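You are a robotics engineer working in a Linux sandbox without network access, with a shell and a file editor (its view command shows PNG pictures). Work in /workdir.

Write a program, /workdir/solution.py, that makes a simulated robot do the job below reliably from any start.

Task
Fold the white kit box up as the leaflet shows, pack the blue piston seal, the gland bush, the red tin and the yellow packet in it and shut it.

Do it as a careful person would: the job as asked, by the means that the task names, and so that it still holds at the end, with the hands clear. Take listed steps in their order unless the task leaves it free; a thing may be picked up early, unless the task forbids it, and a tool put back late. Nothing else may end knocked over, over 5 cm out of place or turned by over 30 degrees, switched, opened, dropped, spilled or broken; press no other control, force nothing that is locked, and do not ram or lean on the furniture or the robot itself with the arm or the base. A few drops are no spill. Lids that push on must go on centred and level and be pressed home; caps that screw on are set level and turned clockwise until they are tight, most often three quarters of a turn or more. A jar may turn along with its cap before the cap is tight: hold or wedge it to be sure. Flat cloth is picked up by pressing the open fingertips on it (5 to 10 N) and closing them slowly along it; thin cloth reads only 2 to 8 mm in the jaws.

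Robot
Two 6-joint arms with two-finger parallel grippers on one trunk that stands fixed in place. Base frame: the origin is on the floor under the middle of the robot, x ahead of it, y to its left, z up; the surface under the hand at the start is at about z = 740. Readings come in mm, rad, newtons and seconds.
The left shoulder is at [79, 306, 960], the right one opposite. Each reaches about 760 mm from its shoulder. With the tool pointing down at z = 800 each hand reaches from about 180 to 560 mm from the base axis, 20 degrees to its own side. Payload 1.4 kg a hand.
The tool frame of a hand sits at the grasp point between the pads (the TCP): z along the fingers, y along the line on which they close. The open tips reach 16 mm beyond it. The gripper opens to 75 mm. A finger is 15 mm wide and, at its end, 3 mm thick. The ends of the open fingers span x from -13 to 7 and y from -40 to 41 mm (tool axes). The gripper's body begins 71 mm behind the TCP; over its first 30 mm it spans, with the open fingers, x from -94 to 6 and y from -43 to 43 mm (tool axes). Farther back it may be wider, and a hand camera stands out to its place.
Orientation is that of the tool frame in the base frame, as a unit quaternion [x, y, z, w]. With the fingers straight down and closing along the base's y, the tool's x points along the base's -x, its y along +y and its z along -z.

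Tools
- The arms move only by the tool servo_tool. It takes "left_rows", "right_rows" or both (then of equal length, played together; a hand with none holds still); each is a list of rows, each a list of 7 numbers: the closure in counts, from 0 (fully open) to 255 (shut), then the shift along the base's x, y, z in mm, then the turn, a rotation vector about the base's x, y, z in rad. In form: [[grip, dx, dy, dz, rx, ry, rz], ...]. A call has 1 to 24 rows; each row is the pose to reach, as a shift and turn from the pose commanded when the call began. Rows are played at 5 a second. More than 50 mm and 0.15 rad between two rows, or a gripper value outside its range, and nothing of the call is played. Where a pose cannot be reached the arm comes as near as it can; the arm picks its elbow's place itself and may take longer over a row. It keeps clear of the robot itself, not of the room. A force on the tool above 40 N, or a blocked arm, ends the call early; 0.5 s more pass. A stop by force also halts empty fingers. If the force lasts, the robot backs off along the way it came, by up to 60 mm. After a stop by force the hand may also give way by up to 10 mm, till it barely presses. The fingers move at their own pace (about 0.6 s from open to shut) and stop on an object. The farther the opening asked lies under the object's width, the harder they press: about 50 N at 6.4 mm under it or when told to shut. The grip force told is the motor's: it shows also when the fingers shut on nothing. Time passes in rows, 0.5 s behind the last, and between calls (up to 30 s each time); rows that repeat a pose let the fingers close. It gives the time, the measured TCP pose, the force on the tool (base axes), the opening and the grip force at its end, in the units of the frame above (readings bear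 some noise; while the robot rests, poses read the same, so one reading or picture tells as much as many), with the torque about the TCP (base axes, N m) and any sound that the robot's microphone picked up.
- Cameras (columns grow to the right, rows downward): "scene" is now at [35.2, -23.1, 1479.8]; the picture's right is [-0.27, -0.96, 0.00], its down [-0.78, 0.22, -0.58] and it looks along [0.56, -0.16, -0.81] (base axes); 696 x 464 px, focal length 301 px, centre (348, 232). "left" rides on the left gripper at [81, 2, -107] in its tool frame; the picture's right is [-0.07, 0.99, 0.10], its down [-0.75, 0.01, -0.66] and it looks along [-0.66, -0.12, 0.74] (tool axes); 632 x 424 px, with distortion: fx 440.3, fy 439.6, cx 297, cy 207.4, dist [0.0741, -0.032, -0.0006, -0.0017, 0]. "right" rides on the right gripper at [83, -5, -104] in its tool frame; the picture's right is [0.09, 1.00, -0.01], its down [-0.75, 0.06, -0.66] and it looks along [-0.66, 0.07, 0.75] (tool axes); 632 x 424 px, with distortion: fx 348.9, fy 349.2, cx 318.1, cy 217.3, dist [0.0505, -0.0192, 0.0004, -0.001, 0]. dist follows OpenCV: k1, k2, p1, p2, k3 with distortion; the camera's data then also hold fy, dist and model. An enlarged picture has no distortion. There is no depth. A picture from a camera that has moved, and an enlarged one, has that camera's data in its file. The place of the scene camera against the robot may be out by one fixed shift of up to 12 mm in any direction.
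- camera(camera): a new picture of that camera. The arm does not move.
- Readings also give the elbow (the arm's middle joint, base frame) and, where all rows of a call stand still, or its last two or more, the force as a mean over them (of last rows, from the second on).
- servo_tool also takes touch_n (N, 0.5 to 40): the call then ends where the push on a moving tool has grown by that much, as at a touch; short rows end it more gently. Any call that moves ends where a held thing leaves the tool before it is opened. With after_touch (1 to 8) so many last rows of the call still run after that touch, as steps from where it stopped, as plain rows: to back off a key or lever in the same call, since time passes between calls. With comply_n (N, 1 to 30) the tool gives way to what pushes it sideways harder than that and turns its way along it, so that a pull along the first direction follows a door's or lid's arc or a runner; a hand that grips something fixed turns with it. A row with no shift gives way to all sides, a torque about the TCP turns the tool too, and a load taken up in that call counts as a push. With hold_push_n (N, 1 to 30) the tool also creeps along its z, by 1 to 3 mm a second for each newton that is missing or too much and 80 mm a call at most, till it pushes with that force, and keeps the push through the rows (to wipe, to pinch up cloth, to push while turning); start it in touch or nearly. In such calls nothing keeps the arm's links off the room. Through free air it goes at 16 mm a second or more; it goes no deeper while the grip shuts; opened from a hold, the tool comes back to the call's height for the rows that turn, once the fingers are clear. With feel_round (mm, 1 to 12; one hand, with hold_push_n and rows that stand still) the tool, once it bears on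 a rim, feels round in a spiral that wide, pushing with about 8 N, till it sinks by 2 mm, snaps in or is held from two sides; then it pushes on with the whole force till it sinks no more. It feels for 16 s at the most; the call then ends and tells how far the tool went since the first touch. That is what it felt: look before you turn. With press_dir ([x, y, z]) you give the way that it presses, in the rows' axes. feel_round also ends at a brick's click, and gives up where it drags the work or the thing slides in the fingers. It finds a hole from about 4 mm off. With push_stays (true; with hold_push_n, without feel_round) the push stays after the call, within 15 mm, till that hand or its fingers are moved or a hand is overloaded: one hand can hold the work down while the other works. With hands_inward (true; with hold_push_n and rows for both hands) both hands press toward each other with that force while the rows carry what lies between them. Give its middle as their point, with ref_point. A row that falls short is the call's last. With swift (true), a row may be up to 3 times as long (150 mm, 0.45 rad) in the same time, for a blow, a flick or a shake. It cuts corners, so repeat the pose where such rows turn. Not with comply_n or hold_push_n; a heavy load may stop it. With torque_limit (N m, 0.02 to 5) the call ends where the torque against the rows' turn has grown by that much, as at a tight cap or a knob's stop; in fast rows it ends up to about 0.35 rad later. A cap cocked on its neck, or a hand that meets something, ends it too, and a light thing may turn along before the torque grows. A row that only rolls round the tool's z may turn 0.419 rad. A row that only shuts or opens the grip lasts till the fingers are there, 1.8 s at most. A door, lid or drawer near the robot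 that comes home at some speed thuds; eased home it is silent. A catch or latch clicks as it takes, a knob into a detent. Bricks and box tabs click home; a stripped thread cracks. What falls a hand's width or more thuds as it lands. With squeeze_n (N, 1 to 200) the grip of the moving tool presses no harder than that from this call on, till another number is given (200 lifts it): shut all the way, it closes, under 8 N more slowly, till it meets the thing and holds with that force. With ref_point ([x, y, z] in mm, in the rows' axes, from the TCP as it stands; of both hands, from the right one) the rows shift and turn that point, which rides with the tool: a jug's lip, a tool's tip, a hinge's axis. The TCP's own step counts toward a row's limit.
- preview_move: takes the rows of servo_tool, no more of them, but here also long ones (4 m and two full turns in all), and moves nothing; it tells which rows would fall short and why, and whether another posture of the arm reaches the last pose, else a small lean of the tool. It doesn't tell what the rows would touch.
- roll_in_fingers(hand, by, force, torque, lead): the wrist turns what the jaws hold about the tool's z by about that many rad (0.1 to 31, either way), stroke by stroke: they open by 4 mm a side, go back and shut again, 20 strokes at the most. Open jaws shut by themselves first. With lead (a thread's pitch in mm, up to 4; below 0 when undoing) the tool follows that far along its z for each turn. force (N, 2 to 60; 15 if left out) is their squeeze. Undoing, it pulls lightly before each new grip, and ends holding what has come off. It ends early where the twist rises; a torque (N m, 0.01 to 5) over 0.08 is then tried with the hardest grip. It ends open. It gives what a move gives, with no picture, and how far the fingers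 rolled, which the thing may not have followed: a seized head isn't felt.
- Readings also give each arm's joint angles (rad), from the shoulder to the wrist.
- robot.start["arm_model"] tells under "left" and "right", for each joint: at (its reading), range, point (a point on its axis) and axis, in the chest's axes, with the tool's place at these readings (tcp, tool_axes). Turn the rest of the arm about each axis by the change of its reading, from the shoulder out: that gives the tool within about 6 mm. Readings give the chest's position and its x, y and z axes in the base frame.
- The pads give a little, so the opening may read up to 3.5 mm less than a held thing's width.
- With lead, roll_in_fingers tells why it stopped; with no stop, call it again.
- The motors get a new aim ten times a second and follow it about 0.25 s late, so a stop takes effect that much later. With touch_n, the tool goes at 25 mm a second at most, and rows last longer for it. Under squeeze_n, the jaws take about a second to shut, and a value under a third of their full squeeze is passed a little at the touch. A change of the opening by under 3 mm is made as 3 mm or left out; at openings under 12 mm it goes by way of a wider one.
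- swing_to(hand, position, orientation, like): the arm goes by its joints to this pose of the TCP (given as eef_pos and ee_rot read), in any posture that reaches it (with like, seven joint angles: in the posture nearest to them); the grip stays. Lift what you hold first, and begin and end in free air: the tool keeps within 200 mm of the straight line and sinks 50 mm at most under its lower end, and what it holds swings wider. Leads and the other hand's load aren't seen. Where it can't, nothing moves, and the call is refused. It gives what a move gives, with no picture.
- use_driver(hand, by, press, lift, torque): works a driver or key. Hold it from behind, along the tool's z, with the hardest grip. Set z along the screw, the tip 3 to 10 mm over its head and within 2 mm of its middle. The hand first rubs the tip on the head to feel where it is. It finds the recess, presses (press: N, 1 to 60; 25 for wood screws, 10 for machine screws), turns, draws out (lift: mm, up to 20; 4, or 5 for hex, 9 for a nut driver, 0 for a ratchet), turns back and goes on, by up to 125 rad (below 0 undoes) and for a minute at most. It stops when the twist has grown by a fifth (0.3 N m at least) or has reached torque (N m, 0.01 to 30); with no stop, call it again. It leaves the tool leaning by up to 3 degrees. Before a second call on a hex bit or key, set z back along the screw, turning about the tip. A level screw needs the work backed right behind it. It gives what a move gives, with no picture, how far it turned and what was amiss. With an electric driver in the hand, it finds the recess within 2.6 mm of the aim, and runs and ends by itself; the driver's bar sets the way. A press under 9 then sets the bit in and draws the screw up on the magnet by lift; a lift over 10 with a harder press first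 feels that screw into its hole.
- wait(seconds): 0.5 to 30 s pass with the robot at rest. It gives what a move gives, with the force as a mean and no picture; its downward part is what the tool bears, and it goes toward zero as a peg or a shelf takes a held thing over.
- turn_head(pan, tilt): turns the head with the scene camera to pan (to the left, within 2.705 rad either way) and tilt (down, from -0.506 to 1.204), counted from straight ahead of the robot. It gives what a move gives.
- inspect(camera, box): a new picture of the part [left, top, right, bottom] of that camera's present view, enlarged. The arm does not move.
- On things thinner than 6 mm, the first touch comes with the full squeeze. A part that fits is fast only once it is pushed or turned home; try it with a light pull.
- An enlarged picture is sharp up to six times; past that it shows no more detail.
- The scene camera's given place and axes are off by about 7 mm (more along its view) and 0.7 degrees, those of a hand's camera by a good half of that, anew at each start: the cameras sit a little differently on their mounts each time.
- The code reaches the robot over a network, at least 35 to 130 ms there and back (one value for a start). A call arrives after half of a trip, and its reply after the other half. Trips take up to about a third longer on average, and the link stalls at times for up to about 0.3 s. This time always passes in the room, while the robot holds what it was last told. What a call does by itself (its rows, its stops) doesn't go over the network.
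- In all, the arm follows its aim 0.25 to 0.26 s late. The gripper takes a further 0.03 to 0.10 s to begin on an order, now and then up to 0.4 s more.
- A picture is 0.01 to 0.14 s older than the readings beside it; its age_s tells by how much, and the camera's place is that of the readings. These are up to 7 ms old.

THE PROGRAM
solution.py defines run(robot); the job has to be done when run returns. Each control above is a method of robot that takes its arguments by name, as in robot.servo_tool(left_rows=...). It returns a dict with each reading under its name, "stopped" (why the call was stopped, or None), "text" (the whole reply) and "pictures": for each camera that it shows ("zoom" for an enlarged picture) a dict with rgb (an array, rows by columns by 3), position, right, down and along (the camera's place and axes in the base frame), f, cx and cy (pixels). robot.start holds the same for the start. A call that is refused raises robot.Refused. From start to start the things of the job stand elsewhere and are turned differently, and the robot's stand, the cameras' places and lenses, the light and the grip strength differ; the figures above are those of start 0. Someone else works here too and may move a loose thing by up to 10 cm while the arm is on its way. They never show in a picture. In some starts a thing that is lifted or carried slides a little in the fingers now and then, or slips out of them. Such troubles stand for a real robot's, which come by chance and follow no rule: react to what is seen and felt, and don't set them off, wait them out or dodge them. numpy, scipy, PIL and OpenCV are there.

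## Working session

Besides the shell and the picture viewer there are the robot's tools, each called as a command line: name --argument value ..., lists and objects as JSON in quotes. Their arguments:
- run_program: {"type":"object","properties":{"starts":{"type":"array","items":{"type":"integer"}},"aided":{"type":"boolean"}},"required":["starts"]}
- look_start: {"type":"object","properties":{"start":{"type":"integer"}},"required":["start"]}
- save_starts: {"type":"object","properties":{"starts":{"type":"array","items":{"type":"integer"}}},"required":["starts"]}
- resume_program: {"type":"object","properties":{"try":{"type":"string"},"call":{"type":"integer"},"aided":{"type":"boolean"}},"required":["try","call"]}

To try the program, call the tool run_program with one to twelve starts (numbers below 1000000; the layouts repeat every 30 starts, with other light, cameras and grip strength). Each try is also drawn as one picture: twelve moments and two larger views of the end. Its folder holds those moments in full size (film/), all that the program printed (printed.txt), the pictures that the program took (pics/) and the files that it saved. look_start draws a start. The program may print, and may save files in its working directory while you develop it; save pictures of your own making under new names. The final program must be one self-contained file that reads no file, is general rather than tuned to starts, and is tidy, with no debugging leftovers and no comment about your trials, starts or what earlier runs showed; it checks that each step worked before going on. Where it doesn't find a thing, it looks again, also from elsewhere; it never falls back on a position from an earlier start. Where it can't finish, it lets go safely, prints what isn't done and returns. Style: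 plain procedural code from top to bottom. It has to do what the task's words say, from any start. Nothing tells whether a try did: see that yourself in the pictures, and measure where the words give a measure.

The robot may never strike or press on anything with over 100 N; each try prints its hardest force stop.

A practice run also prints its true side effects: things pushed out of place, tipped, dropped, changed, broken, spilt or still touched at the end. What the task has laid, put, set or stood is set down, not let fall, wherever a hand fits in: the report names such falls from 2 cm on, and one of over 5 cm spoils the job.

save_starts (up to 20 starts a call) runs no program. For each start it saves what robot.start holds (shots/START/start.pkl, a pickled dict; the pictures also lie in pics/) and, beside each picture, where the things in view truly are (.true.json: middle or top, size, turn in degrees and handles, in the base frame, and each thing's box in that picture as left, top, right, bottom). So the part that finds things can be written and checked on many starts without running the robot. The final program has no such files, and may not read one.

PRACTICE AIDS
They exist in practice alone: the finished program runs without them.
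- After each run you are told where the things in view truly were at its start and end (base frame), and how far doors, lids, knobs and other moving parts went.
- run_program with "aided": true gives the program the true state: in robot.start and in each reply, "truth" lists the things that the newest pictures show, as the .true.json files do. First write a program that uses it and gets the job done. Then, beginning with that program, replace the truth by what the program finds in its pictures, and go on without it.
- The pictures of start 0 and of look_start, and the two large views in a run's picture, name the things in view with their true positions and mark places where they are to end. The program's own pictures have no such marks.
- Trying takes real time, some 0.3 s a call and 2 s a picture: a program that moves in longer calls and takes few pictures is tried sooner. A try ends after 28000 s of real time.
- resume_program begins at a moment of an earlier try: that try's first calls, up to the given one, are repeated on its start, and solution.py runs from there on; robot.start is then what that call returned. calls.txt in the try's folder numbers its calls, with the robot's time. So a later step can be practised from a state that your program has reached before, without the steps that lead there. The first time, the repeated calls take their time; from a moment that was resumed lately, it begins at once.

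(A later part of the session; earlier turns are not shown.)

```bash
cd /workdir && cat dev/parts/p1.py
```

```text
"""Fold the flat kit box, pack the four parts in it and shut it.

Lengths are in mm, forces in N and fold angles in degrees. A hand is named by
its side s: -1 is left, +1 is right. The box frame has its origin under the
middle of the floor panel, x to the right, y toward the lid and z up.
"""
import re
from types import SimpleNamespace

import cv2
import numpy as np
from scipy.ndimage import map_coordinates
from scipy.spatial.transform import Rotation

S = SimpleNamespace()  # all that is known about the robot and the work
HAND = {-1: "left", 1: "right"}
Z = np.array([0, 0, 1.0])
rad, deg, norm = np.radians, np.degrees, np.linalg.norm


class Stuck(Exception):
    """A step could not be done."""


# ---------------------------------------------------------------- geometry


def sn(a):
    return np.sin(rad(a))


def cs(a):
    return np.cos(rad(a))


def wrap(a):
    return (a + 180) % 360 - 180


def unit(v):
    v = np.asarray(v, float)
    return v / (norm(v, axis=-1, keepdims=True) + 1e-12)


def rot(v):
    """The rotation matrix of a rotation vector (rad)."""
    return cv2.Rodrigues(np.array(v, float))[0]


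def rotvec(R):
    return Rotation.from_matrix(R).as_rotvec()


def spin(a):
    return rot([0, 0, rad(a)])


def axes(z, x):
    """Tool axes with z as given and x as near to the given way as can be."""
    z = unit(z)
    x = unit(np.array(x, float) - z * (z @ x))
    return np.c_[x, np.cross(z, x), z]


def about(point, turn):
    """The 4 x 4 motion that turns about a point (rotation vector in degrees)."""
    M = np.eye(4)
    M[:3, :3] = rot(rad(turn))
    M[:3, 3] = point - M[:3, :3] @ point
    return M


def apply(M, p):
    return np.asarray(p, float) @ M[:3, :3].T + M[:3, 3]


# ---------------------------------------------------------------- the box

CARD = 1.4  # half the card's thickness


def mirrored(half):
    return half + [(-x, y) for x, y in half[::-1]]


def make_panels():
    """name: (parent, point on the crease, crease axis, outline when flat)"""
    panels = {
        "floor": (None, None, None, mirrored([(86.5, -74), (86.5, 74)])),
        "front": ("floor", (0, -74), (-1, 0), mirrored([(87.4, -119), (87.4, -79), (86, -74)])),
        "top": ("front", (0, -119), (-1, 0), mirrored([(83.1, -125.9), (83.1, -119)])),
        "inner": ("top", (0, -125.9), (-1, 0), mirrored(
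            [(29.7, -167.5), (32, -170.5), (62.6, -170.5), (64.6, -167.5), (80.3, -167.5), (83.1, -125.9)])),
        "back": ("floor", (0, 74), (1, 0), mirrored([(86, 74), (86, 119.1)])),
        "lid": ("back", (0, 119.1), (1, 0), mirrored([(82.1, 119.1), (82.1, 256.4), (76.8, 257.6)])),
        "flap": ("lid", (0, 257.6), (1, 0), mirrored([(76.8, 257.6), (65.2, 293.1)])),
    }
    for s in (-1, 1):
        for name, parent, point, axis, outline in [
            ("side", "floor", (s * 86.5, 0), (0, -s), [(86.5, -70.8), (130.6, -70.8), (130.6, 70.8), (86.5, 70.8)]),
            ("front ear", ("side", s), (0, -70.8), (-1, 0),
             [(89.2, -70.8), (89.2, -128.3), (118.8, -128.3), (128.7, -108.3), (128.7, -70.8)]),
            ("back ear", ("side", s), (0, 70.8), (1, 0),
             [(128.7, 70.8), (128.7, 103), (118.8, 123), (89.2, 123), (89.2, 70.8)]),
            ("wing", "lid", (s * 82.1, 0), (0, -s),
             [(82.1, 125), (88.9, 126.8), (97.6, 132.6), (108.6, 146.8), (118.3, 165.5), (118.3, 235.7),
              (82.1, 249.6)]),
        ]:
            panels[name, s] = (parent, point, axis, [(s * x, y) for x, y in outline][::s])
    return panels


PANELS = make_panels()
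NAMES = list(PANELS)

# What is estimated from the pictures lies in one vector, S.x: the box's x, y and
# yaw, the table's height, how far the tray is rocked back, the fold angles, the
# error of the scene camera and, for each arm, the errors of its joints (0:6),
# of its stand (6:11) and of its camera's mount (11:17), and its sag (17:20).
TABLE, ROCK = 3, 4
FOLD = {name: 4 + i for i, name in enumerate(NAMES) if i}
SCENE = slice(19, 25)
ARM = {-1: slice(25, 45), 1: slice(45, 65)}
SPREAD = np.r_[0, 0, 0, 10, np.zeros(15), [9] * 3, [.7] * 3,
               ([2.5] * 6 + [8, 8, 3, .3, .3] + [4] * 3 + [.5] * 3 + [1] * 3) * 2]


def box_frame(x):
    M = np.eye(4)
    M[:3, :3] = spin(x[2])
    M[:3, 3] = x[0], x[1], x[TABLE]
    return M


def panel_frames(x):
    """For each panel, the motion from the flat blank to where it is."""
    F = [box_frame(x) @ about([0, 74, CARD], [-x[ROCK], 0, 0])]
    for name in NAMES[1:]:
        parent, point, axis, _ = PANELS[name]
        F.append(F[NAMES.index(parent)] @ about([*point, CARD], np.array([*axis, 0]) * x[FOLD[name]]))
    return np.array(F)


def angle(name):
    return S.x[FOLD[name]]


def at(*p):
    """A point of the box frame in the base frame."""
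    return apply(box_frame(S.x), p)


def along(*v):
    """A direction of the box frame in the base frame."""
    return spin(S.x[2]) @ np.array(v, float)


def tool(z, x=(0, -1, 0)):
    """Tool axes given in the box frame."""
    return spin(S.x[2]) @ axes(z, x)


# ---------------------------------------------------------------- the arms

JOINTS = [0, 1, 3, 4, 5, 6]
TIP = np.array([0, 0, 16.0])  # the fingertips in the tool frame
STIFFNESS = np.array([80, 80, 80, 10, 10, 10]) * 1e3  # of the joints, N mm / rad
LAG = np.array([4, 13, 11, 7, 7, 8]) * 1e-3  # by how much friction keeps a joint back, rad


def arm_model(start, s):
    m, chest = start["arm_model"][HAND[s]], np.array(start["chest position"])
    return dict(at=np.array(m["at"])[JOINTS], range=np.array(m["range"])[JOINTS].T,
                point=np.array(m["point"])[JOINTS] + chest, axis=unit(np.array(m["axis"])[JOINTS]),
                tcp=m["tcp"] + chest, R=Rotation.from_matrix(np.array(m["tool_axes"]).T).as_matrix())


def forward(s, q):
    """The TCP, the tool's axes and each joint's point and axis at these joint angles."""
    m, R, t, points, lines = S.model[s], np.eye(3), np.zeros(3), [], []
    for point, axis, a in zip(m["point"], m["axis"], q - m["at"]):
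        points.append(R @ point + t)
        lines.append(R @ axis)
        R = R @ rot(axis * a)
        t = points[-1] - R @ point
    return R @ m["tcp"] + t, R @ m["R"], np.array(points), np.array(lines)


def inverse(s, p, R, q):
    """Joint angles near q for a pose of the TCP, and by how much they miss it."""
    for _ in range(40):
        p0, R0, points, lines = forward(s, q)
        e = np.r_[p - p0, 200 * rotvec(R @ R0.T)]
        if abs(e).max() < .02:
            break
        J = np.c_[np.cross(lines, p0 - points), 200 * lines]
        step = np.linalg.solve(J @ J.T + 25 * np.eye(6), J @ e)
        q = np.clip(q + step * min(1, .4 / abs(step).max()), *S.model[s]["range"])
    return q, abs(e).max()


def stand(s, x):
    """Where the arm's stand truly is, as a motion from where it is said to be."""
    c = x[ARM[s]]
    M = about(S.model[s]["point"][0], [c[9], c[10], 0])
    M[:3, 3] += c[6:9]
    return M


def joint_errors(s, q, x):
    c = x[ARM[s]]
    p, R, points, lines = forward(s, q)
    lever = (np.cross(p + R @ [-40, 0, -130] - points, -Z) * lines).sum(1) / 300
    return rad(c[:6] + lever * c[[17, 17, 18, 19, 19, 19]])


def true_pose(s, q, x=None):
    """The fingertips, the tool's axes and the joints as they truly lie at these joint readings."""
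    x = S.x if x is None else x
    M = stand(s, x)
    p, R, points, _ = forward(s, q + joint_errors(s, q, x))
    return apply(M, p + R @ TIP), M[:3, :3] @ R, apply(M, points)


def true_inverse(s, tip, R, q):
    M = np.linalg.inv(stand(s, S.x))
    for _ in range(2):
        errors = joint_errors(s, q, S.x)
        q, miss = inverse(s, apply(M, tip - R @ TIP), M[:3, :3] @ R, q + errors)
        q = q - errors
    return q, miss


def read_pose(s):
    return np.array(S.reply[HAND[s] + "_eef_pos"]), Rotation.from_quat(S.reply[HAND[s] + "_ee_rot"]).as_matrix()


def read_joints(s):
    return inverse(s, *read_pose(s), np.array(S.reply[HAND[s] + "_joint angles"])[JOINTS])[0]


def gap(s):
    return S.reply[HAND[s] + "_finger_gap"]


def tip_now(s):
    return true_pose(s, read_joints(s))[0]


def aim(s):
    return true_pose(s, S.arm[s]["q"])[:2]


def tip_jacobian(s, q):
    p, R, points, lines = forward(s, q)
    return np.cross(lines, p + R @ TIP - points)


def push_now(s):
    """The force with which the fingertips press, from how far they trail their command."""
    J = tip_jacobian(s, S.arm[s]["q"])
    return S.arm[s]["push"] + np.linalg.solve(J.T @ (J / STIFFNESS[:, None]), aim(s)[0] - tip_now(s))


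def call(name, **arguments):
    reply = getattr(S.robot, name)(**arguments)
    if "left_eef_pos" in reply:
        S.reply = reply
        S.clicks += sum(line.count("click") for line in reply["text"].split("\n") if "heard" in line)
    return reply


def plan(paths, speed, ramp):
    """Each arm's state at every row along paths of (tip, tool axes[, opening[, push]])."""
    here = {s: (*aim(s), S.arm[s]["gap"], S.arm[s]["push"]) for s in paths}
    state, rows = S.arm, []
    for k in range(max(map(len, paths.values()))):
        there, n = {}, 1
        for s, path in paths.items():
            tip, R, opening, push = (*path[min(k, len(path) - 1)], None, None)[:4]
            a = here[s]
            b = there[s] = tip, R, a[2] if opening is None else opening, 0 * Z if push is None else push
            n = max(n, norm(b[0] - a[0]) / speed, norm(rotvec(R @ a[1].T)) / .13, norm(b[3] - a[3]) / ramp)
        for u in np.linspace(0, 1, int(np.ceil(n - .01)) + 1)[1:]:
            state = dict(state)
            for s, old in state.items():
                q, opening, push = old["q"], old["gap"], old["push"]
                if s in paths:
                    a, b = here[s], there[s]
                    tip, opening, push = (a[j] + (b[j] - a[j]) * u for j in (0, 2, 3))
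                    q, miss = true_inverse(s, tip, rot(u * rotvec(b[1] @ a[1].T)) @ a[1], q)
                    if miss > 5:
                        raise Stuck(f"the {HAND[s]} hand cannot reach {tip.round()}")
                lag = np.clip(old["lag"] + 2 * (q - old["q"]), -LAG, LAG)
                low, high = S.model[s]["range"]
                command = np.clip(q + lag + tip_jacobian(s, q) @ push / STIFFNESS, low + .005, high - .005)
                state[s] = dict(q=q, lag=lag, gap=opening, push=push, command=forward(s, command)[:2])
            rows.append(state)
        here = there
    return rows


def move(paths, speed=40, ramp=3, **options):
    """Play the hands' paths together; speed is in mm a row and ramp in N a row."""
    states, hands, i, stops = plan(paths, speed, ramp), list(paths), 0, 0
    while i < len(states):
        rows, index = {s: [] for s in hands}, []
        last = {s: S.arm[s]["command"] for s in hands}
        for j in range(i, len(states)):
            step = {s: (states[j][s]["command"][0] - last[s][0], rotvec(states[j][s]["command"][1] @ last[s][1].T))
                    for s in hands}
            n = int(max(max(norm(d) / 48, norm(w) / .135) for d, w in step.values())) + 1
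            if index and (len(index) + n > 24 or max(norm(r[-1][4:]) for r in rows.values()) > 1.4):
                break
            for s in hands:
                p, R = S.arm[s]["command"]
                for u in np.linspace(0, 1, n + 1)[1:]:
                    rows[s].append([round(255 * (1 - states[j][s]["gap"] / 75))] + np.r_[
                        last[s][0] + u * step[s][0] - p, rotvec(rot(u * step[s][1]) @ last[s][1] @ R.T)].tolist())
                last[s] = states[j][s]["command"]
            index += [j] * n
        reply = call("servo_tool", **{HAND[s] + "_rows": r for s, r in rows.items()}, **options)
        row = re.search(r"row (\d+)", reply["stopped"] or "")
        j = index[min(len(index), int(row.group(1))) - 1] if row else index[-1]
        S.arm, i = {s: dict(a) for s, a in states[j].items()}, j + 1
        if reply["stopped"] or "out of reach" in reply["text"]:
            for s in HAND:
                S.arm[s]["command"] = read_pose(s)
            stops += 1
            if "left the tool" not in (reply["stopped"] or "") or stops > 3:
                raise Stuck(reply["stopped"] or "a hand fell short of its aim")
            hands, i = list(HAND), j


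def go(s, *path, **options):
    move({s: path}, **options)


def rise(s, height=75, opening=None):
    """Waypoints that take the push off and lift the hand."""
    tip, R = aim(s)
    return [(tip, R, opening), (np.r_[tip[:2], max(tip[2], S.x[TABLE] + height)], R)]
```

```bash
cd /workdir && cat dev/parts/p2.py dev/parts/p3.py dev/parts/p9.py dev/build.py dev/dv.py solution.py
```

```text
# ---------------------------------------------------------------- seeing the box


def make_edges():
    """Points along all panel borders: panel, x, y, direction (2), and the crease's index in S.x (0: a cut edge)."""
    rows, labels = [], np.full((480, 280), -1, np.int16)
    for i, (name, (_, _, _, outline)) in enumerate(PANELS.items()):
        corners = np.array(outline, float)
        cv2.fillPoly(labels, [np.round(corners + [140, 180]).astype(np.int32)], i)
        for a, b in zip(corners, np.roll(corners, -1, 0)):
            crease = 0
            for other, (parent, point, axis, _) in PANELS.items():
                if parent and name in (other, parent) and abs((np.array([a, b]) - point) @ axis[::-1]).max() < .1:
                    crease = FOLD[other]
            n = int(norm(b - a) / 4)
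            rows += [(i, *(a + (b - a) * (k + .5) / n), *unit(b - a), crease) for k in range(n)]
    return np.array(rows), labels


EDGES, LABELS = make_edges()


def edge_points(x, eye):
    """Where the borders of the faces turned to the eye lie, their directions, and the way out of each face."""
    F = panel_frames(x)[EDGES[:, 0].astype(int)]
    P = np.einsum("nij,nj->ni", F[:, :3, :2], EDGES[:, 1:3]) + CARD * F[:, :3, 2] + F[:, :3, 3]
    D = np.einsum("nij,nj->ni", F[:, :3, :2], EDGES[:, 3:5])
    out = np.cross(D, F[:, :3, 2])
    face = np.sign(((eye - P) * F[:, :3, 2]).sum(1))[:, None]
    fold = np.clip(x[EDGES[:, 5].astype(int)] * (EDGES[:, 5] > 0) / 90, 0, 1)[:, None]
    return P + CARD * (face * F[:, :3, 2] - np.where(face > 0, 1, -.3) * fold * out), D, out


def arm_balls(s, own_camera=False):
    """Balls (x, y, z, radius) that cover an arm."""
    tip, R, joints = true_pose(s, read_joints(s))
    balls = [(-44, 0, -120, 62), (-44, 0, -170, 50), (-44, 0, -215, 52), (-44, 0, -255, 62)]
    if not own_camera:
        balls += [(95, 0, -143, 34), (55, 0, -146, 18), (25, 0, -146, 18)]
    for x, y, z, r in [(0, 2, -4, 9), (-4, 3, -15, 13), (-12, 4, -30, 21), (-8, 8, -50, 20), (-38, 8, -52, 24),
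                       (-12, 12, -76, 26), (-62, 12, -80, 32)]:
        balls += [(x, k * (y + gap(s) / 2), z, r) for k in (-1, 1)]
    balls = np.array(balls, float)
    balls[:, :3] = tip + balls[:, :3] @ R.T
    links = np.vstack([np.linspace(joints[1], joints[2], 8), np.linspace(joints[2], joints[3], 8)])
    return np.vstack([balls, np.c_[links, [66] * 16]])


def hidden(view, eye, P):
    """Which points an arm or the trunk hides from the eye."""
    rays, centres = unit(P - eye), view["balls"][:, :3] - eye
    depth = rays @ centres.T
    near = (centres ** 2).sum(1) - depth ** 2 < view["balls"][:, 3] ** 2
    behind = (near & (depth > 0) & (depth < norm(P - eye, axis=1)[:, None])).any(1)
    return behind | (view["side"] == 0) & (eye[0] + rays[:, 0] / rays[:, 2] * (880 - eye[2]) < 165)


def picture_axes(picture):
    return Rotation.from_matrix(np.c_[picture["right"], picture["down"], picture["along"]]).as_matrix()


def camera_pose(view, x):
    """The true place and axes of the camera that took a view."""
    s = view["side"]
    if not s:
        return view["position"] + x[SCENE][:3], rot(rad(x[SCENE][3:])) @ view["axes"]
    tip, R, _ = true_pose(s, view["q"], x)
    c = x[ARM[s]]
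    return tip + R @ (S.mount[s][0] - TIP + c[11:14]), R @ rot(rad(c[14:17])) @ S.mount[s][1]


def project(view, eye, R, P):
    """The pixels of points; what lies behind or far beside the camera lands outside the picture."""
    D = (P - eye) @ R
    depth = np.maximum(D[..., 2], 1)
    x, y = D[..., 0] / depth, D[..., 1] / depth
    if "dist" in view:
        k1, k2, p1, p2 = view["dist"][:4]
        r = np.minimum(x * x + y * y, 2)
        k = 1 + k1 * r + k2 * r * r
        x, y = x * k + 2 * p1 * x * y + p2 * (r + 2 * x * x), y * k + p1 * (r + 2 * y * y) + 2 * p2 * x * y
    return np.stack([view["cx"] + view["f"] * x, view["cy"] + view.get("fy", view["f"]) * y], -1)


def in_picture(view, u, margin=5):
    return ((u > margin) & (u < np.array(view["rgb"].shape[1::-1]) - 1 - margin)).all(-1)


def take(s, points=None):
    """A view from a hand's camera or, for s = 0, from the scene camera, enlarged round the points if given."""
    name = HAND.get(s, "scene")
    if points is None:
        view = dict(call("camera", camera=name)["pictures"][name])
    else:
        u = project(S.overview, *camera_pose(S.overview, S.x), points)
        size = np.array(S.overview["rgb"].shape[1::-1])
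        half = size * np.clip(((np.ptp(u, axis=0) + 16) / size).max(), 1 / 6, .9) / 2
        middle = np.clip((u.min(0) + u.max(0)) / 2, half, size - half)
        view = dict(call("inspect", camera=name, box=np.r_[middle - half, middle + half].tolist())["pictures"]["zoom"])
    view.update(side=s, axes=picture_axes(view), balls=np.vstack([arm_balls(k, k == s) for k in HAND]))
    if s:
        R = view["axes"] @ S.mount[s][1].T
        view["q"] = inverse(s, view["position"] - R @ S.mount[s][0], R, read_joints(s))[0]
        view["load"] = norm(S.arm[s]["push"])
    return view


def whiteness(view):
    if "white" not in view:
        rgb = cv2.GaussianBlur(view["rgb"].astype(np.float32), (0, 0), .9)
        view["white"] = np.log(.7 * rgb.min(2) + .3 * rgb.mean(2) + 25)
    return view["white"]


def edge_maps(view, slack):
    """For eight directions, how clearly an edge passes within slack pixels of each pixel (0 to 1)."""
    slack = max(1, int(round(slack)))
    if ("maps", slack) not in view:
        white = cv2.GaussianBlur(whiteness(view), (0, 0), 1)
        gx, gy = cv2.Sobel(white, -1, 1, 0) / 8, cv2.Sobel(white, -1, 0, 1) / 8
        floor, maps = 1.5 * np.median(np.hypot(gx, gy)), []
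        for a in np.arange(8) * 22.5:
            g = np.maximum(abs(gx * cs(a) + gy * sn(a)) - 1.2 * abs(gy * cs(a) - gx * sn(a)) - floor, 0)
            g = (g / (g + .008)).astype(np.float32)
            g = cv2.dilate(cv2.blur(g, (3, 3)), np.ones((2 * (slack // 2) + 1,) * 2))
            maps.append(cv2.GaussianBlur(g, (0, 0), slack / 2))
        view["maps", slack] = np.array(maps)
    return view["maps", slack]


def visible_edges(view, x, eye, R):
    """The edge points that the view should show: indices, points, image normals, and whether the cut face shows."""
    P, D, out = edge_points(x, eye)
    u = project(view, eye, R, P)
    crease = EDGES[:, 5].astype(int)
    k = np.flatnonzero(in_picture(view, u) & ((P - eye) @ R[:, 2] > 40) & ((crease == 0) | (x[crease] > 25)))
    k = k[~hidden(view, eye, P[k])]
    for i, M in enumerate(np.linalg.inv(panel_frames(x))):
        a, b = apply(M, eye) - CARD * Z, apply(M, P[k]) - CARD * Z
        hit = a[:2] + (b[:, :2] - a[:2]) * (a[2] / (a[2] - b[:, 2] + 1e-9))[:, None]
        col, row = np.clip(hit + [140.5, 180.5], 0, [279, 479]).astype(int).T
        k = k[(LABELS[row, col] != i) | (b[:, 2] * np.sign(a[2]) > -.5)]
    t = unit(project(view, eye, R, P[k] + D[k]) - u[k])
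    n = np.c_[t[:, 1], -t[:, 0]]
    n *= np.where(((project(view, eye, R, P[k] + out[k]) - u[k]) * n).sum(1) < 0, -1, 1)[:, None]
    return k, P[k], n, (crease[k] == 0) & ((unit(eye - P[k]) * out[k]).sum(1) > .15)


def pixels_per_mm(view):
    return view["f"] / norm(view["position"] - at(0, 30, 20))


def support(view, x, slack, motions=None, panels=None):
    """How well a view's edges bear out the state x (slack in mm), for each rigid motion of the box."""
    eye, R = camera_pose(view, x)
    k, P, n, _ = visible_edges(view, x, eye, R)
    if panels is not None:
        keep = np.isin(EDGES[k, 0], panels)
        k, P, n = k[keep], P[keep], n[keep]
    maps = edge_maps(view, slack * pixels_per_mm(view))
    way = np.round(np.arctan2(n[:, 1], n[:, 0]) / np.pi * 8).astype(int) % 8
    P = P[None] if motions is None else P @ motions[:, :3, :3].transpose(0, 2, 1) + motions[:, None, :3, 3]
    u = project(view, eye, R, P)
    inside = in_picture(view, u, 1)
    u = np.where(inside[..., None], u + .5, 0).astype(int)
    return ((maps[way, u[..., 1], u[..., 0]] - .25) * inside) @ np.where(EDGES[k, 5] > 0, .5, 1)


def measure_edges(view, x, eye, R, reach):
    """Find the picture's edge near each visible edge point: indices, pixels, normals, found."""
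    k, P, n, cut = visible_edges(view, x, eye, R)
    u, steps = project(view, eye, R, P), np.arange(-reach - 1.5, reach + 1.6, .5)
    U = u[:, None, None] + steps[:, None, None] * n[:, None, None] \
        + np.array([-3, -1, 1, 3])[:, None] * (n @ [[0, 1], [-1, 0]])[:, None, None]
    v = map_coordinates(whiteness(view), [U[..., 1], U[..., 0]], order=1, mode="nearest")
    v = np.exp(v).mean(2)
    drop = (v[:, :-2] - v[:, 2:]) / v.max(1, keepdims=True, initial=1)
    flat = (P[:, 2] < x[TABLE] + 4) & (EDGES[k, 5] == 0)
    drop = np.where((cut | flat)[:, None], drop, abs(drop))
    rows = np.arange(len(k))
    j = (drop * (1 - .5 * (steps[1:-1] / (reach + 1)) ** 2))[:, 1:-1].argmax(1) + 1
    a, b, c = drop[rows, j - 1], drop[rows, j], drop[rows, j + 1]
    offset = steps[j + 1] + .5 * np.clip(.5 * (a - c) / (a - 2 * b + c - 1e-9), -1, 1)
    return k, u + offset[:, None] * n, n, (b > .012) & (b >= a) & (b >= c)


def refine(views, x, cov, reaches=(4, 3, 2, 1.2, 1.2), start=None):
    """Fit the state to the views' edges (reaches in mm). Gives the state, its covariance and the share that fits."""
    n, prior = len(x), np.r_[x, np.zeros(6 * len(views))]
    wobble = [(.5 + .15 * v["load"] if v["side"] else .05) * np.array([1, 1, 1, .3, .3, .3]) for v in views]
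    P = np.diag(np.r_[np.zeros(n), np.concatenate(wobble) ** 2])
    P[:n, :n] = cov
    y, loose = prior.copy(), [i for i in range(SCENE.start) if cov[i, i] > 0]
    y[:n] = x if start is None else start
    for reach in reaches:
        H, g, shown, fitting = np.zeros_like(P), np.zeros(len(y)), np.zeros(len(NAMES)), np.zeros(len(NAMES))
        for i, view in enumerate(views):
            own = slice(n + 6 * i, n + 6 * i + 6)

            def pose(y):
                eye, R = camera_pose(view, y)
                return eye + y[own][:3], rot(rad(y[own][3:])) @ R

            eye, R = pose(y)
            pixels = max(2, reach * pixels_per_mm(view))
            k, seen, normal, found = measure_edges(view, y, eye, R, pixels)
            points = edge_points(y, eye)[0][k]
            miss = ((seen - project(view, eye, R, points)) * normal).sum(1)
            J = np.zeros((len(k), len(y)))
            for j in loose + list(np.r_[ARM.get(view["side"], SCENE), own]):
                z = y + .01 * (np.arange(len(y)) == j)
                u = project(view, eye, R, edge_points(z, eye)[0][k]) if j in loose else project(view, *pose(z), points)
                J[:, j] = (miss - ((seen - u) * normal).sum(1)) / .01
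            weight = found * (abs(J).max(1, initial=0) < 200) * np.where(EDGES[k, 5] > 0, .1, .5) \
                / (1 + (miss / (.3 * pixels)) ** 2)
            H += J.T @ (J * weight[:, None])
            g += J.T @ (weight * (miss + J @ (y - prior)))
            panel, cut = EDGES[k, 0].astype(int), EDGES[k, 5] == 0
            shown += np.bincount(panel, cut, len(NAMES))
            fitting += np.bincount(panel, cut & found & (abs(miss) < .7 * pixels), len(NAMES))
        after = np.linalg.solve(np.eye(len(y)) + P @ H, P)
        y = prior + after @ g
    return y[:n], (after + after.T)[:n, :n] / 2, fitting.sum() / (shown.sum() + 10)


def loosen(spreads):
    """The covariance with the given entries of the state set free again."""
    cov = S.cov.copy()
    for i, spread in spreads.items():
        cov[i], cov[:, i] = 0, 0
        cov[i, i] = spread ** 2
    return cov


def seek_pose(views, x, shift, turn, step):
    """The state with the box moved to where the views show it, at most shift mm and turn degrees away."""
    shifts = np.arange(-shift, shift + .1, step)
    shifts = np.stack(np.meshgrid(shifts, shifts), -1).reshape(-1, 2)
    motions = np.tile(np.eye(4), (len(shifts), 1, 1))
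    motions[:, :2, 3] = shifts
    best = -np.inf, x
    for a in np.arange(-turn, turn + .1, step / 2):
        y = x.copy()
        y[2] += a
        score = sum(support(view, y, step, motions) for view in views)
        y[:2] += shifts[score.argmax()]
        best = max(best, (score.max(), y), key=lambda b: b[0])
    return best[1]


def seek_angle(views, x, name, low, high):
    """The state with one fold set to the angle that the views show."""
    family = [name]
    for other, panel in PANELS.items():
        family += [other] * (panel[0] in family)
    tried = np.tile(x, (int((high - low) / (1 if name in ("back", "lid") else 2.5)) + 1, 1))
    tried[:, FOLD[name]] = np.linspace(low, high, len(tried))
    scores = [sum(support(view, y, 2, panels=[NAMES.index(k) for k in family])[0] for view in views) for y in tried]
    return tried[np.argmax(scores)]


GRID = 4  # mm a pixel in the plan of the table
PLAN = np.stack(np.meshgrid(np.arange(100, 900, GRID), np.arange(-680, 680, GRID), indexing="ij"), -1)


def plan_view(view, xy, height):
    """The view's colours at the given places on a level plane, and where it shows that plane."""
    eye, R = camera_pose(view, S.x)
    P = np.concatenate([xy, np.full(xy.shape[:2] + (1,), S.x[TABLE] + height)], -1)
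    u = project(view, eye, R, P).astype(np.float32)
    shows = in_picture(view, u, 1) & ((P - eye) @ R[:, 2] > 30)
    shows[shows] = ~hidden(view, eye, P[shows])
    return cv2.remap(view["rgb"].astype(np.float32), u[..., 0], u[..., 1], cv2.INTER_LINEAR), shows


def find_blank(view):
    """The state with the flat blank where its outline shows best, anywhere on the table."""
    rgb, shows = plan_view(view, PLAN, 2)
    white = cv2.GaussianBlur(np.log(rgb.min(2) + 25), (0, 0), 1.6)
    g = np.stack(np.gradient(white), -1)
    g = (g / (norm(g, axis=2, keepdims=True) + .01) * shows[..., None]).astype(np.float32)
    g, cut = np.pad(g, ((40, 40), (0, 0), (0, 0))), EDGES[EDGES[:, 5] == 0]
    best = -np.inf, None
    for yaw in range(-180, 180, 3):
        R, pattern = spin(yaw)[:2, :2], np.zeros((129, 129, 2), np.float32)
        pattern[tuple(np.round((cut[:, 1:3] - [0, 60]) @ R.T / GRID + 64).astype(int).T)] = \
            (cut[:, [4, 3]] * [-1, 1]) @ R.T
        score = cv2.matchTemplate(g, pattern, cv2.TM_CCORR)
        i, j = np.unravel_index(score.argmax(), score.shape)
        best = max(best, (score.max(), [*(PLAN[i + 24, j + 64] - R @ [0, 60]), yaw]), key=lambda b: b[0])
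    return np.r_[best[1], S.x[3:]]


# ---------------------------------------------------------------- getting to know the robot and the table


def upright(heading, lean=0):
    """Tool axes pointing down, leaning toward the heading, with the camera looking that way."""
    return spin(heading) @ axes([sn(lean), 0, -cs(lean)], [-1, 0, 0])


def above(x, y, height):
    return np.array([x, y, S.x[TABLE] + height])


def clear_view(*hands):
    """Take the hands out to the sides."""
    move({s: rise(s, 170) + [(above(220, -s * 520, 220), upright(-s * 30))] for s in hands})


def steady(view):
    """Take a hand's view of the box into the estimate, first seeking how the camera is truly turned."""
    s, (eye, _) = view["side"], camera_pose(view, S.x)
    wide = 9 if S.cov[ARM[s], ARM[s]][5, 5] > 3 else 3
    turns = np.stack(np.meshgrid(*[np.linspace(-wide, wide, 15)] * 3), -1).reshape(-1, 3)
    motions = np.array([about(eye, turn) for turn in turns])
    best = motions[support(view, S.x, wide * 1.2, motions).argmax()]
    P = visible_edges(view, S.x, *camera_pose(view, S.x))[1][::6]
    if len(P) < 8:
        return False
    seen, x = project(view, *camera_pose(view, S.x), apply(best, P)), S.x
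    for _ in range(3):
        u = project(view, *camera_pose(view, x), P)
        J = np.array([(project(view, *camera_pose(view, x + d), P) - u).ravel() / .01 for d in .01 * np.eye(len(x))])
        x = S.x + S.cov @ J @ np.linalg.solve(J.T @ S.cov @ J + 400 * np.eye(u.size), (seen - u).ravel() + (x - S.x) @ J)
    x, cov, share = refine([view], S.x, S.cov, (14, 10, 7, 4, 2, 1.2, 1.2), x)
    if share > .55:
        S.x, S.cov = x, cov
    return share > .55


def see_blank():
    """Find the flat blank anywhere on the table."""
    for _ in range(3):
        S.overview = take(0)
        x, _, _ = refine([S.overview], find_blank(S.overview), loosen({0: 20, 1: 20, 2: 5}), (10, 7, 5))
        view = take(0, edge_points(x, S.overview["position"])[0])
        x, cov, share = refine([view], np.r_[x[:3], S.x[3:]], loosen({0: 20, 1: 20, 2: 5}), start=x)
        if share > .6:
            S.x, S.cov = x, cov
            return
        clear_view(-1, 1)
    raise Stuck("the flat box is not to be seen")


def survey():
    """Find the blank, and learn roughly from it how the arms and the cameras are off."""
    clear_view(-1, 1)
    call("turn_head", pan=0, tilt=1.05)
    see_blank()
    for x, y, height, lean in [(250, 380, 200, 10), (370, 330, 170, 0), (290, 190, 130, 0)]:
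        paths = {}
        for s in HAND:
            d = at(0, 40, 0) - above(x, -s * y, 0)
            paths[s] = [(above(x, -s * y, height), upright(np.clip(deg(np.arctan2(d[1], d[0])), -75, 75), lean))]
        move(paths)
        for s in HAND:
            if not steady(take(s)):
                see_blank()


# ---------------------------------------------------------------- the job


def begin(robot):
    S.robot, S.reply, S.clicks = robot, robot.start, 0
    S.model = {s: arm_model(robot.start, s) for s in HAND}
    S.x, S.cov = np.zeros(len(SPREAD)), np.diag(SPREAD ** 2)
    S.x[2], S.x[TABLE] = -90, 740
    S.arm, S.mount = {}, {}
    for s in HAND:
        p, R = read_pose(s)
        picture = robot.start["pictures"][HAND[s]]
        S.arm[s] = dict(q=read_joints(s), lag=np.zeros(6), gap=75, push=0 * Z, command=(p, R))
        S.mount[s] = (picture["position"] - p) @ R, R.T @ picture_axes(picture)
import glob
open('/workdir/dev/sol.py','w').write(''.join(open(f).read() for f in sorted(glob.glob('/workdir/dev/parts/p*.py'))).rstrip()+'\n')
"""dev wrapper: logging, truth, state dumps"""
import sys,pickle,time,traceback,copy,os
import numpy as np
import sol
from sol import S
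np.set_printoptions(precision=1,suppress=True,linewidth=220)
class D: n=0; T={}; fresh={}; views=[]; states={}; f=None; dry=False; last={}; pics=[]; hist=[]
SH={'left side':('side',-1),'right side':('side',1),'left front ear':('front ear',-1),'right front ear':('front ear',1),'left back ear':('back ear',-1),'right back ear':('back ear',1),'front wall':'front','wall top':'top','inner wall':'inner','back wall':'back','lid':'lid','left lid wing':('wing',-1),'right lid wing':('wing',1),'lid flap':'flap'}
AB=dict(zip(SH,'L R LF RF LB RB F T I B Lid LW RW Fl'.split()))
def log(*a): print(*a,file=D.f,flush=True)
def truth(r):
    for t in r.get('truth',[]): k=t['name'].replace('white kit box','').strip(); D.T[k]=t; D.fresh[k]=D.n
def dump(): return pickle.dumps(({k:(light(v) if k=='overview' else v) for k,v in vars(S).items() if k!='robot'},D.T))
def light(v): return {k:x for k,x in v.items() if k!='white' and not isinstance(k,tuple)}
class Rob:
    def __init__(s,r): s.r=r; s.start=r.start; s.Refused=getattr(r,'Refused',Exception)
    def __getattr__(s,name):
        def f(**k):
            D.n+=1; r=getattr(s.r,name)(**k); truth(r)
            if r['stopped']: log('STOP',D.n,r['stopped'][:110])
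            if name not in('camera','inspect'):
                D.hist.append((D.n,[x.name for x in traceback.extract_stack() if x.filename.endswith(('sol.py','solution.py'))][1:-2],{a:b for a,b in r.items() if a not in('pictures','text')}))
                for l in r['text'].split('\n'):
                    if l and not l.startswith(('stopped','t:','left_','right_','chest','head','left joints allow','stops so far','right joints allow')): log('NOTE',D.n,l[:160])
            return r
        return f
def tr():
    if '' not in D.T: return ''
    b=D.T['']; return '%s %s'%([int(round(x)) for x in b['centre'][:2]+[b['yaw'],b['tilt']]],' '.join('%s%d'%(a,round(D.T[k]['now'])) for k,a in AB.items() if k in D.T and abs(D.T[k]['now']-D.last.get(k,0))>1.5 and not D.last.update({k:D.T[k]['now']})))
def show(tag,hs=()):
    log(D.n,tag,'t%.0f'%S.reply['t'],tr(),*['| %s e%s F%s g%.0f'%(sol.HAND[s][0],((sol.tip_now(s)-sol.aim(s)[0])@sol.spin(S.x[2])).round().astype(int),(sol.push_now(s)@sol.spin(S.x[2])).round().astype(int),sol.gap(s)) for s in hs])
def hook(name,after=None,before=None):
    f=getattr(sol,name)
    def g(*a,**k):
        if before: before(*a,**k)
        r=f(*a,**k)
        if after: after(r,*a,**k)
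        return r
    setattr(sol,name,g)
def keep(v,*a,**k):
    import cv2
    D.views.append(dict(light(v),rgb=cv2.imencode('.png',v['rgb'])[1],n=D.n,x=S.x.copy(),T=copy.deepcopy(D.T))); v['rec']=D.views[-1]
def fitted(r,views,*a,**k):
    for v in views:
        if 'rec' in v: v['rec'].update(fit=r[0].copy(),share=r[2])
    D.share=r[2]
def mark(*a,**k):
    o=getattr(S,'overview',None)
    if o: o.pop('rec',0)
    D.states.setdefault(D.n,dump())
def main(robot,go,state=None):
    D.f=open('log.txt','w'); t=time.time(); R=Rob(robot)
    hook('take',keep); hook('refine',fitted)
    if state:
        D.n=state[1]; s,D.T=pickle.loads(pickle.load(open(f'/workdir/runs/{state[0]}/states.pkl','rb'))[state[1]]); vars(S).update(s); S.robot=R
    else: sol.begin(R)
    truth(robot.start)
    try: go()
    except sol.Stuck as e: log('STUCK',e,[x.name for x in traceback.extract_tb(e.__traceback__) if x.name!='g'][2:])
    except Exception: log(traceback.format_exc())
    finally:
        mark(); show('end real%.0f'%(time.time()-t))
        for k in ('views','states','hist'): pickle.dump(getattr(D,k),open(k+'.pkl','wb'))
def load(run):
    import glob,cv2
    d=sorted(glob.glob('/workdir/runs/*'),key=lambda s:int(s.split('/')[-1].split('_')[0]))[run] if run<0 else glob.glob('/workdir/runs/%03d_*'%run)[0]
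    st=pickle.load(open(d+'/states.pkl','rb')); s,D.T=pickle.loads(st[max(st)]); vars(S).update(s); V=pickle.load(open(d+'/views.pkl','rb'))
    for v in V: v['rgb']=cv2.imdecode(v['rgb'],1)
    D.dir=d; D.states=st
    return V
def draw(v,x=None):
    import cv2
    x=v.get('fit',v['x']) if x is None else x; im=v['rgb'].copy(); eye,R=sol.camera_pose(v,x); k,P,n,c=sol.visible_edges(v,x,eye,R)
    for u,cr in zip(sol.project(v,eye,R,P),sol.EDGES[k,5]): cv2.circle(im,(int(u[0]+.5),int(u[1]+.5)),1,(0,0,255) if cr else (255,0,0),-1)
    return im
import sys; sys.path.insert(0,'/workdir/dev')
import sol,dv
from dv import *
def run(robot): main(robot,go)
def go():
    hook('steady',lambda r,v:log(D.n,v['side'],'%.2f'%D.share,S.x[:4],S.x[sol.ARM[v['side']]][:9]))
    sol.survey()
```

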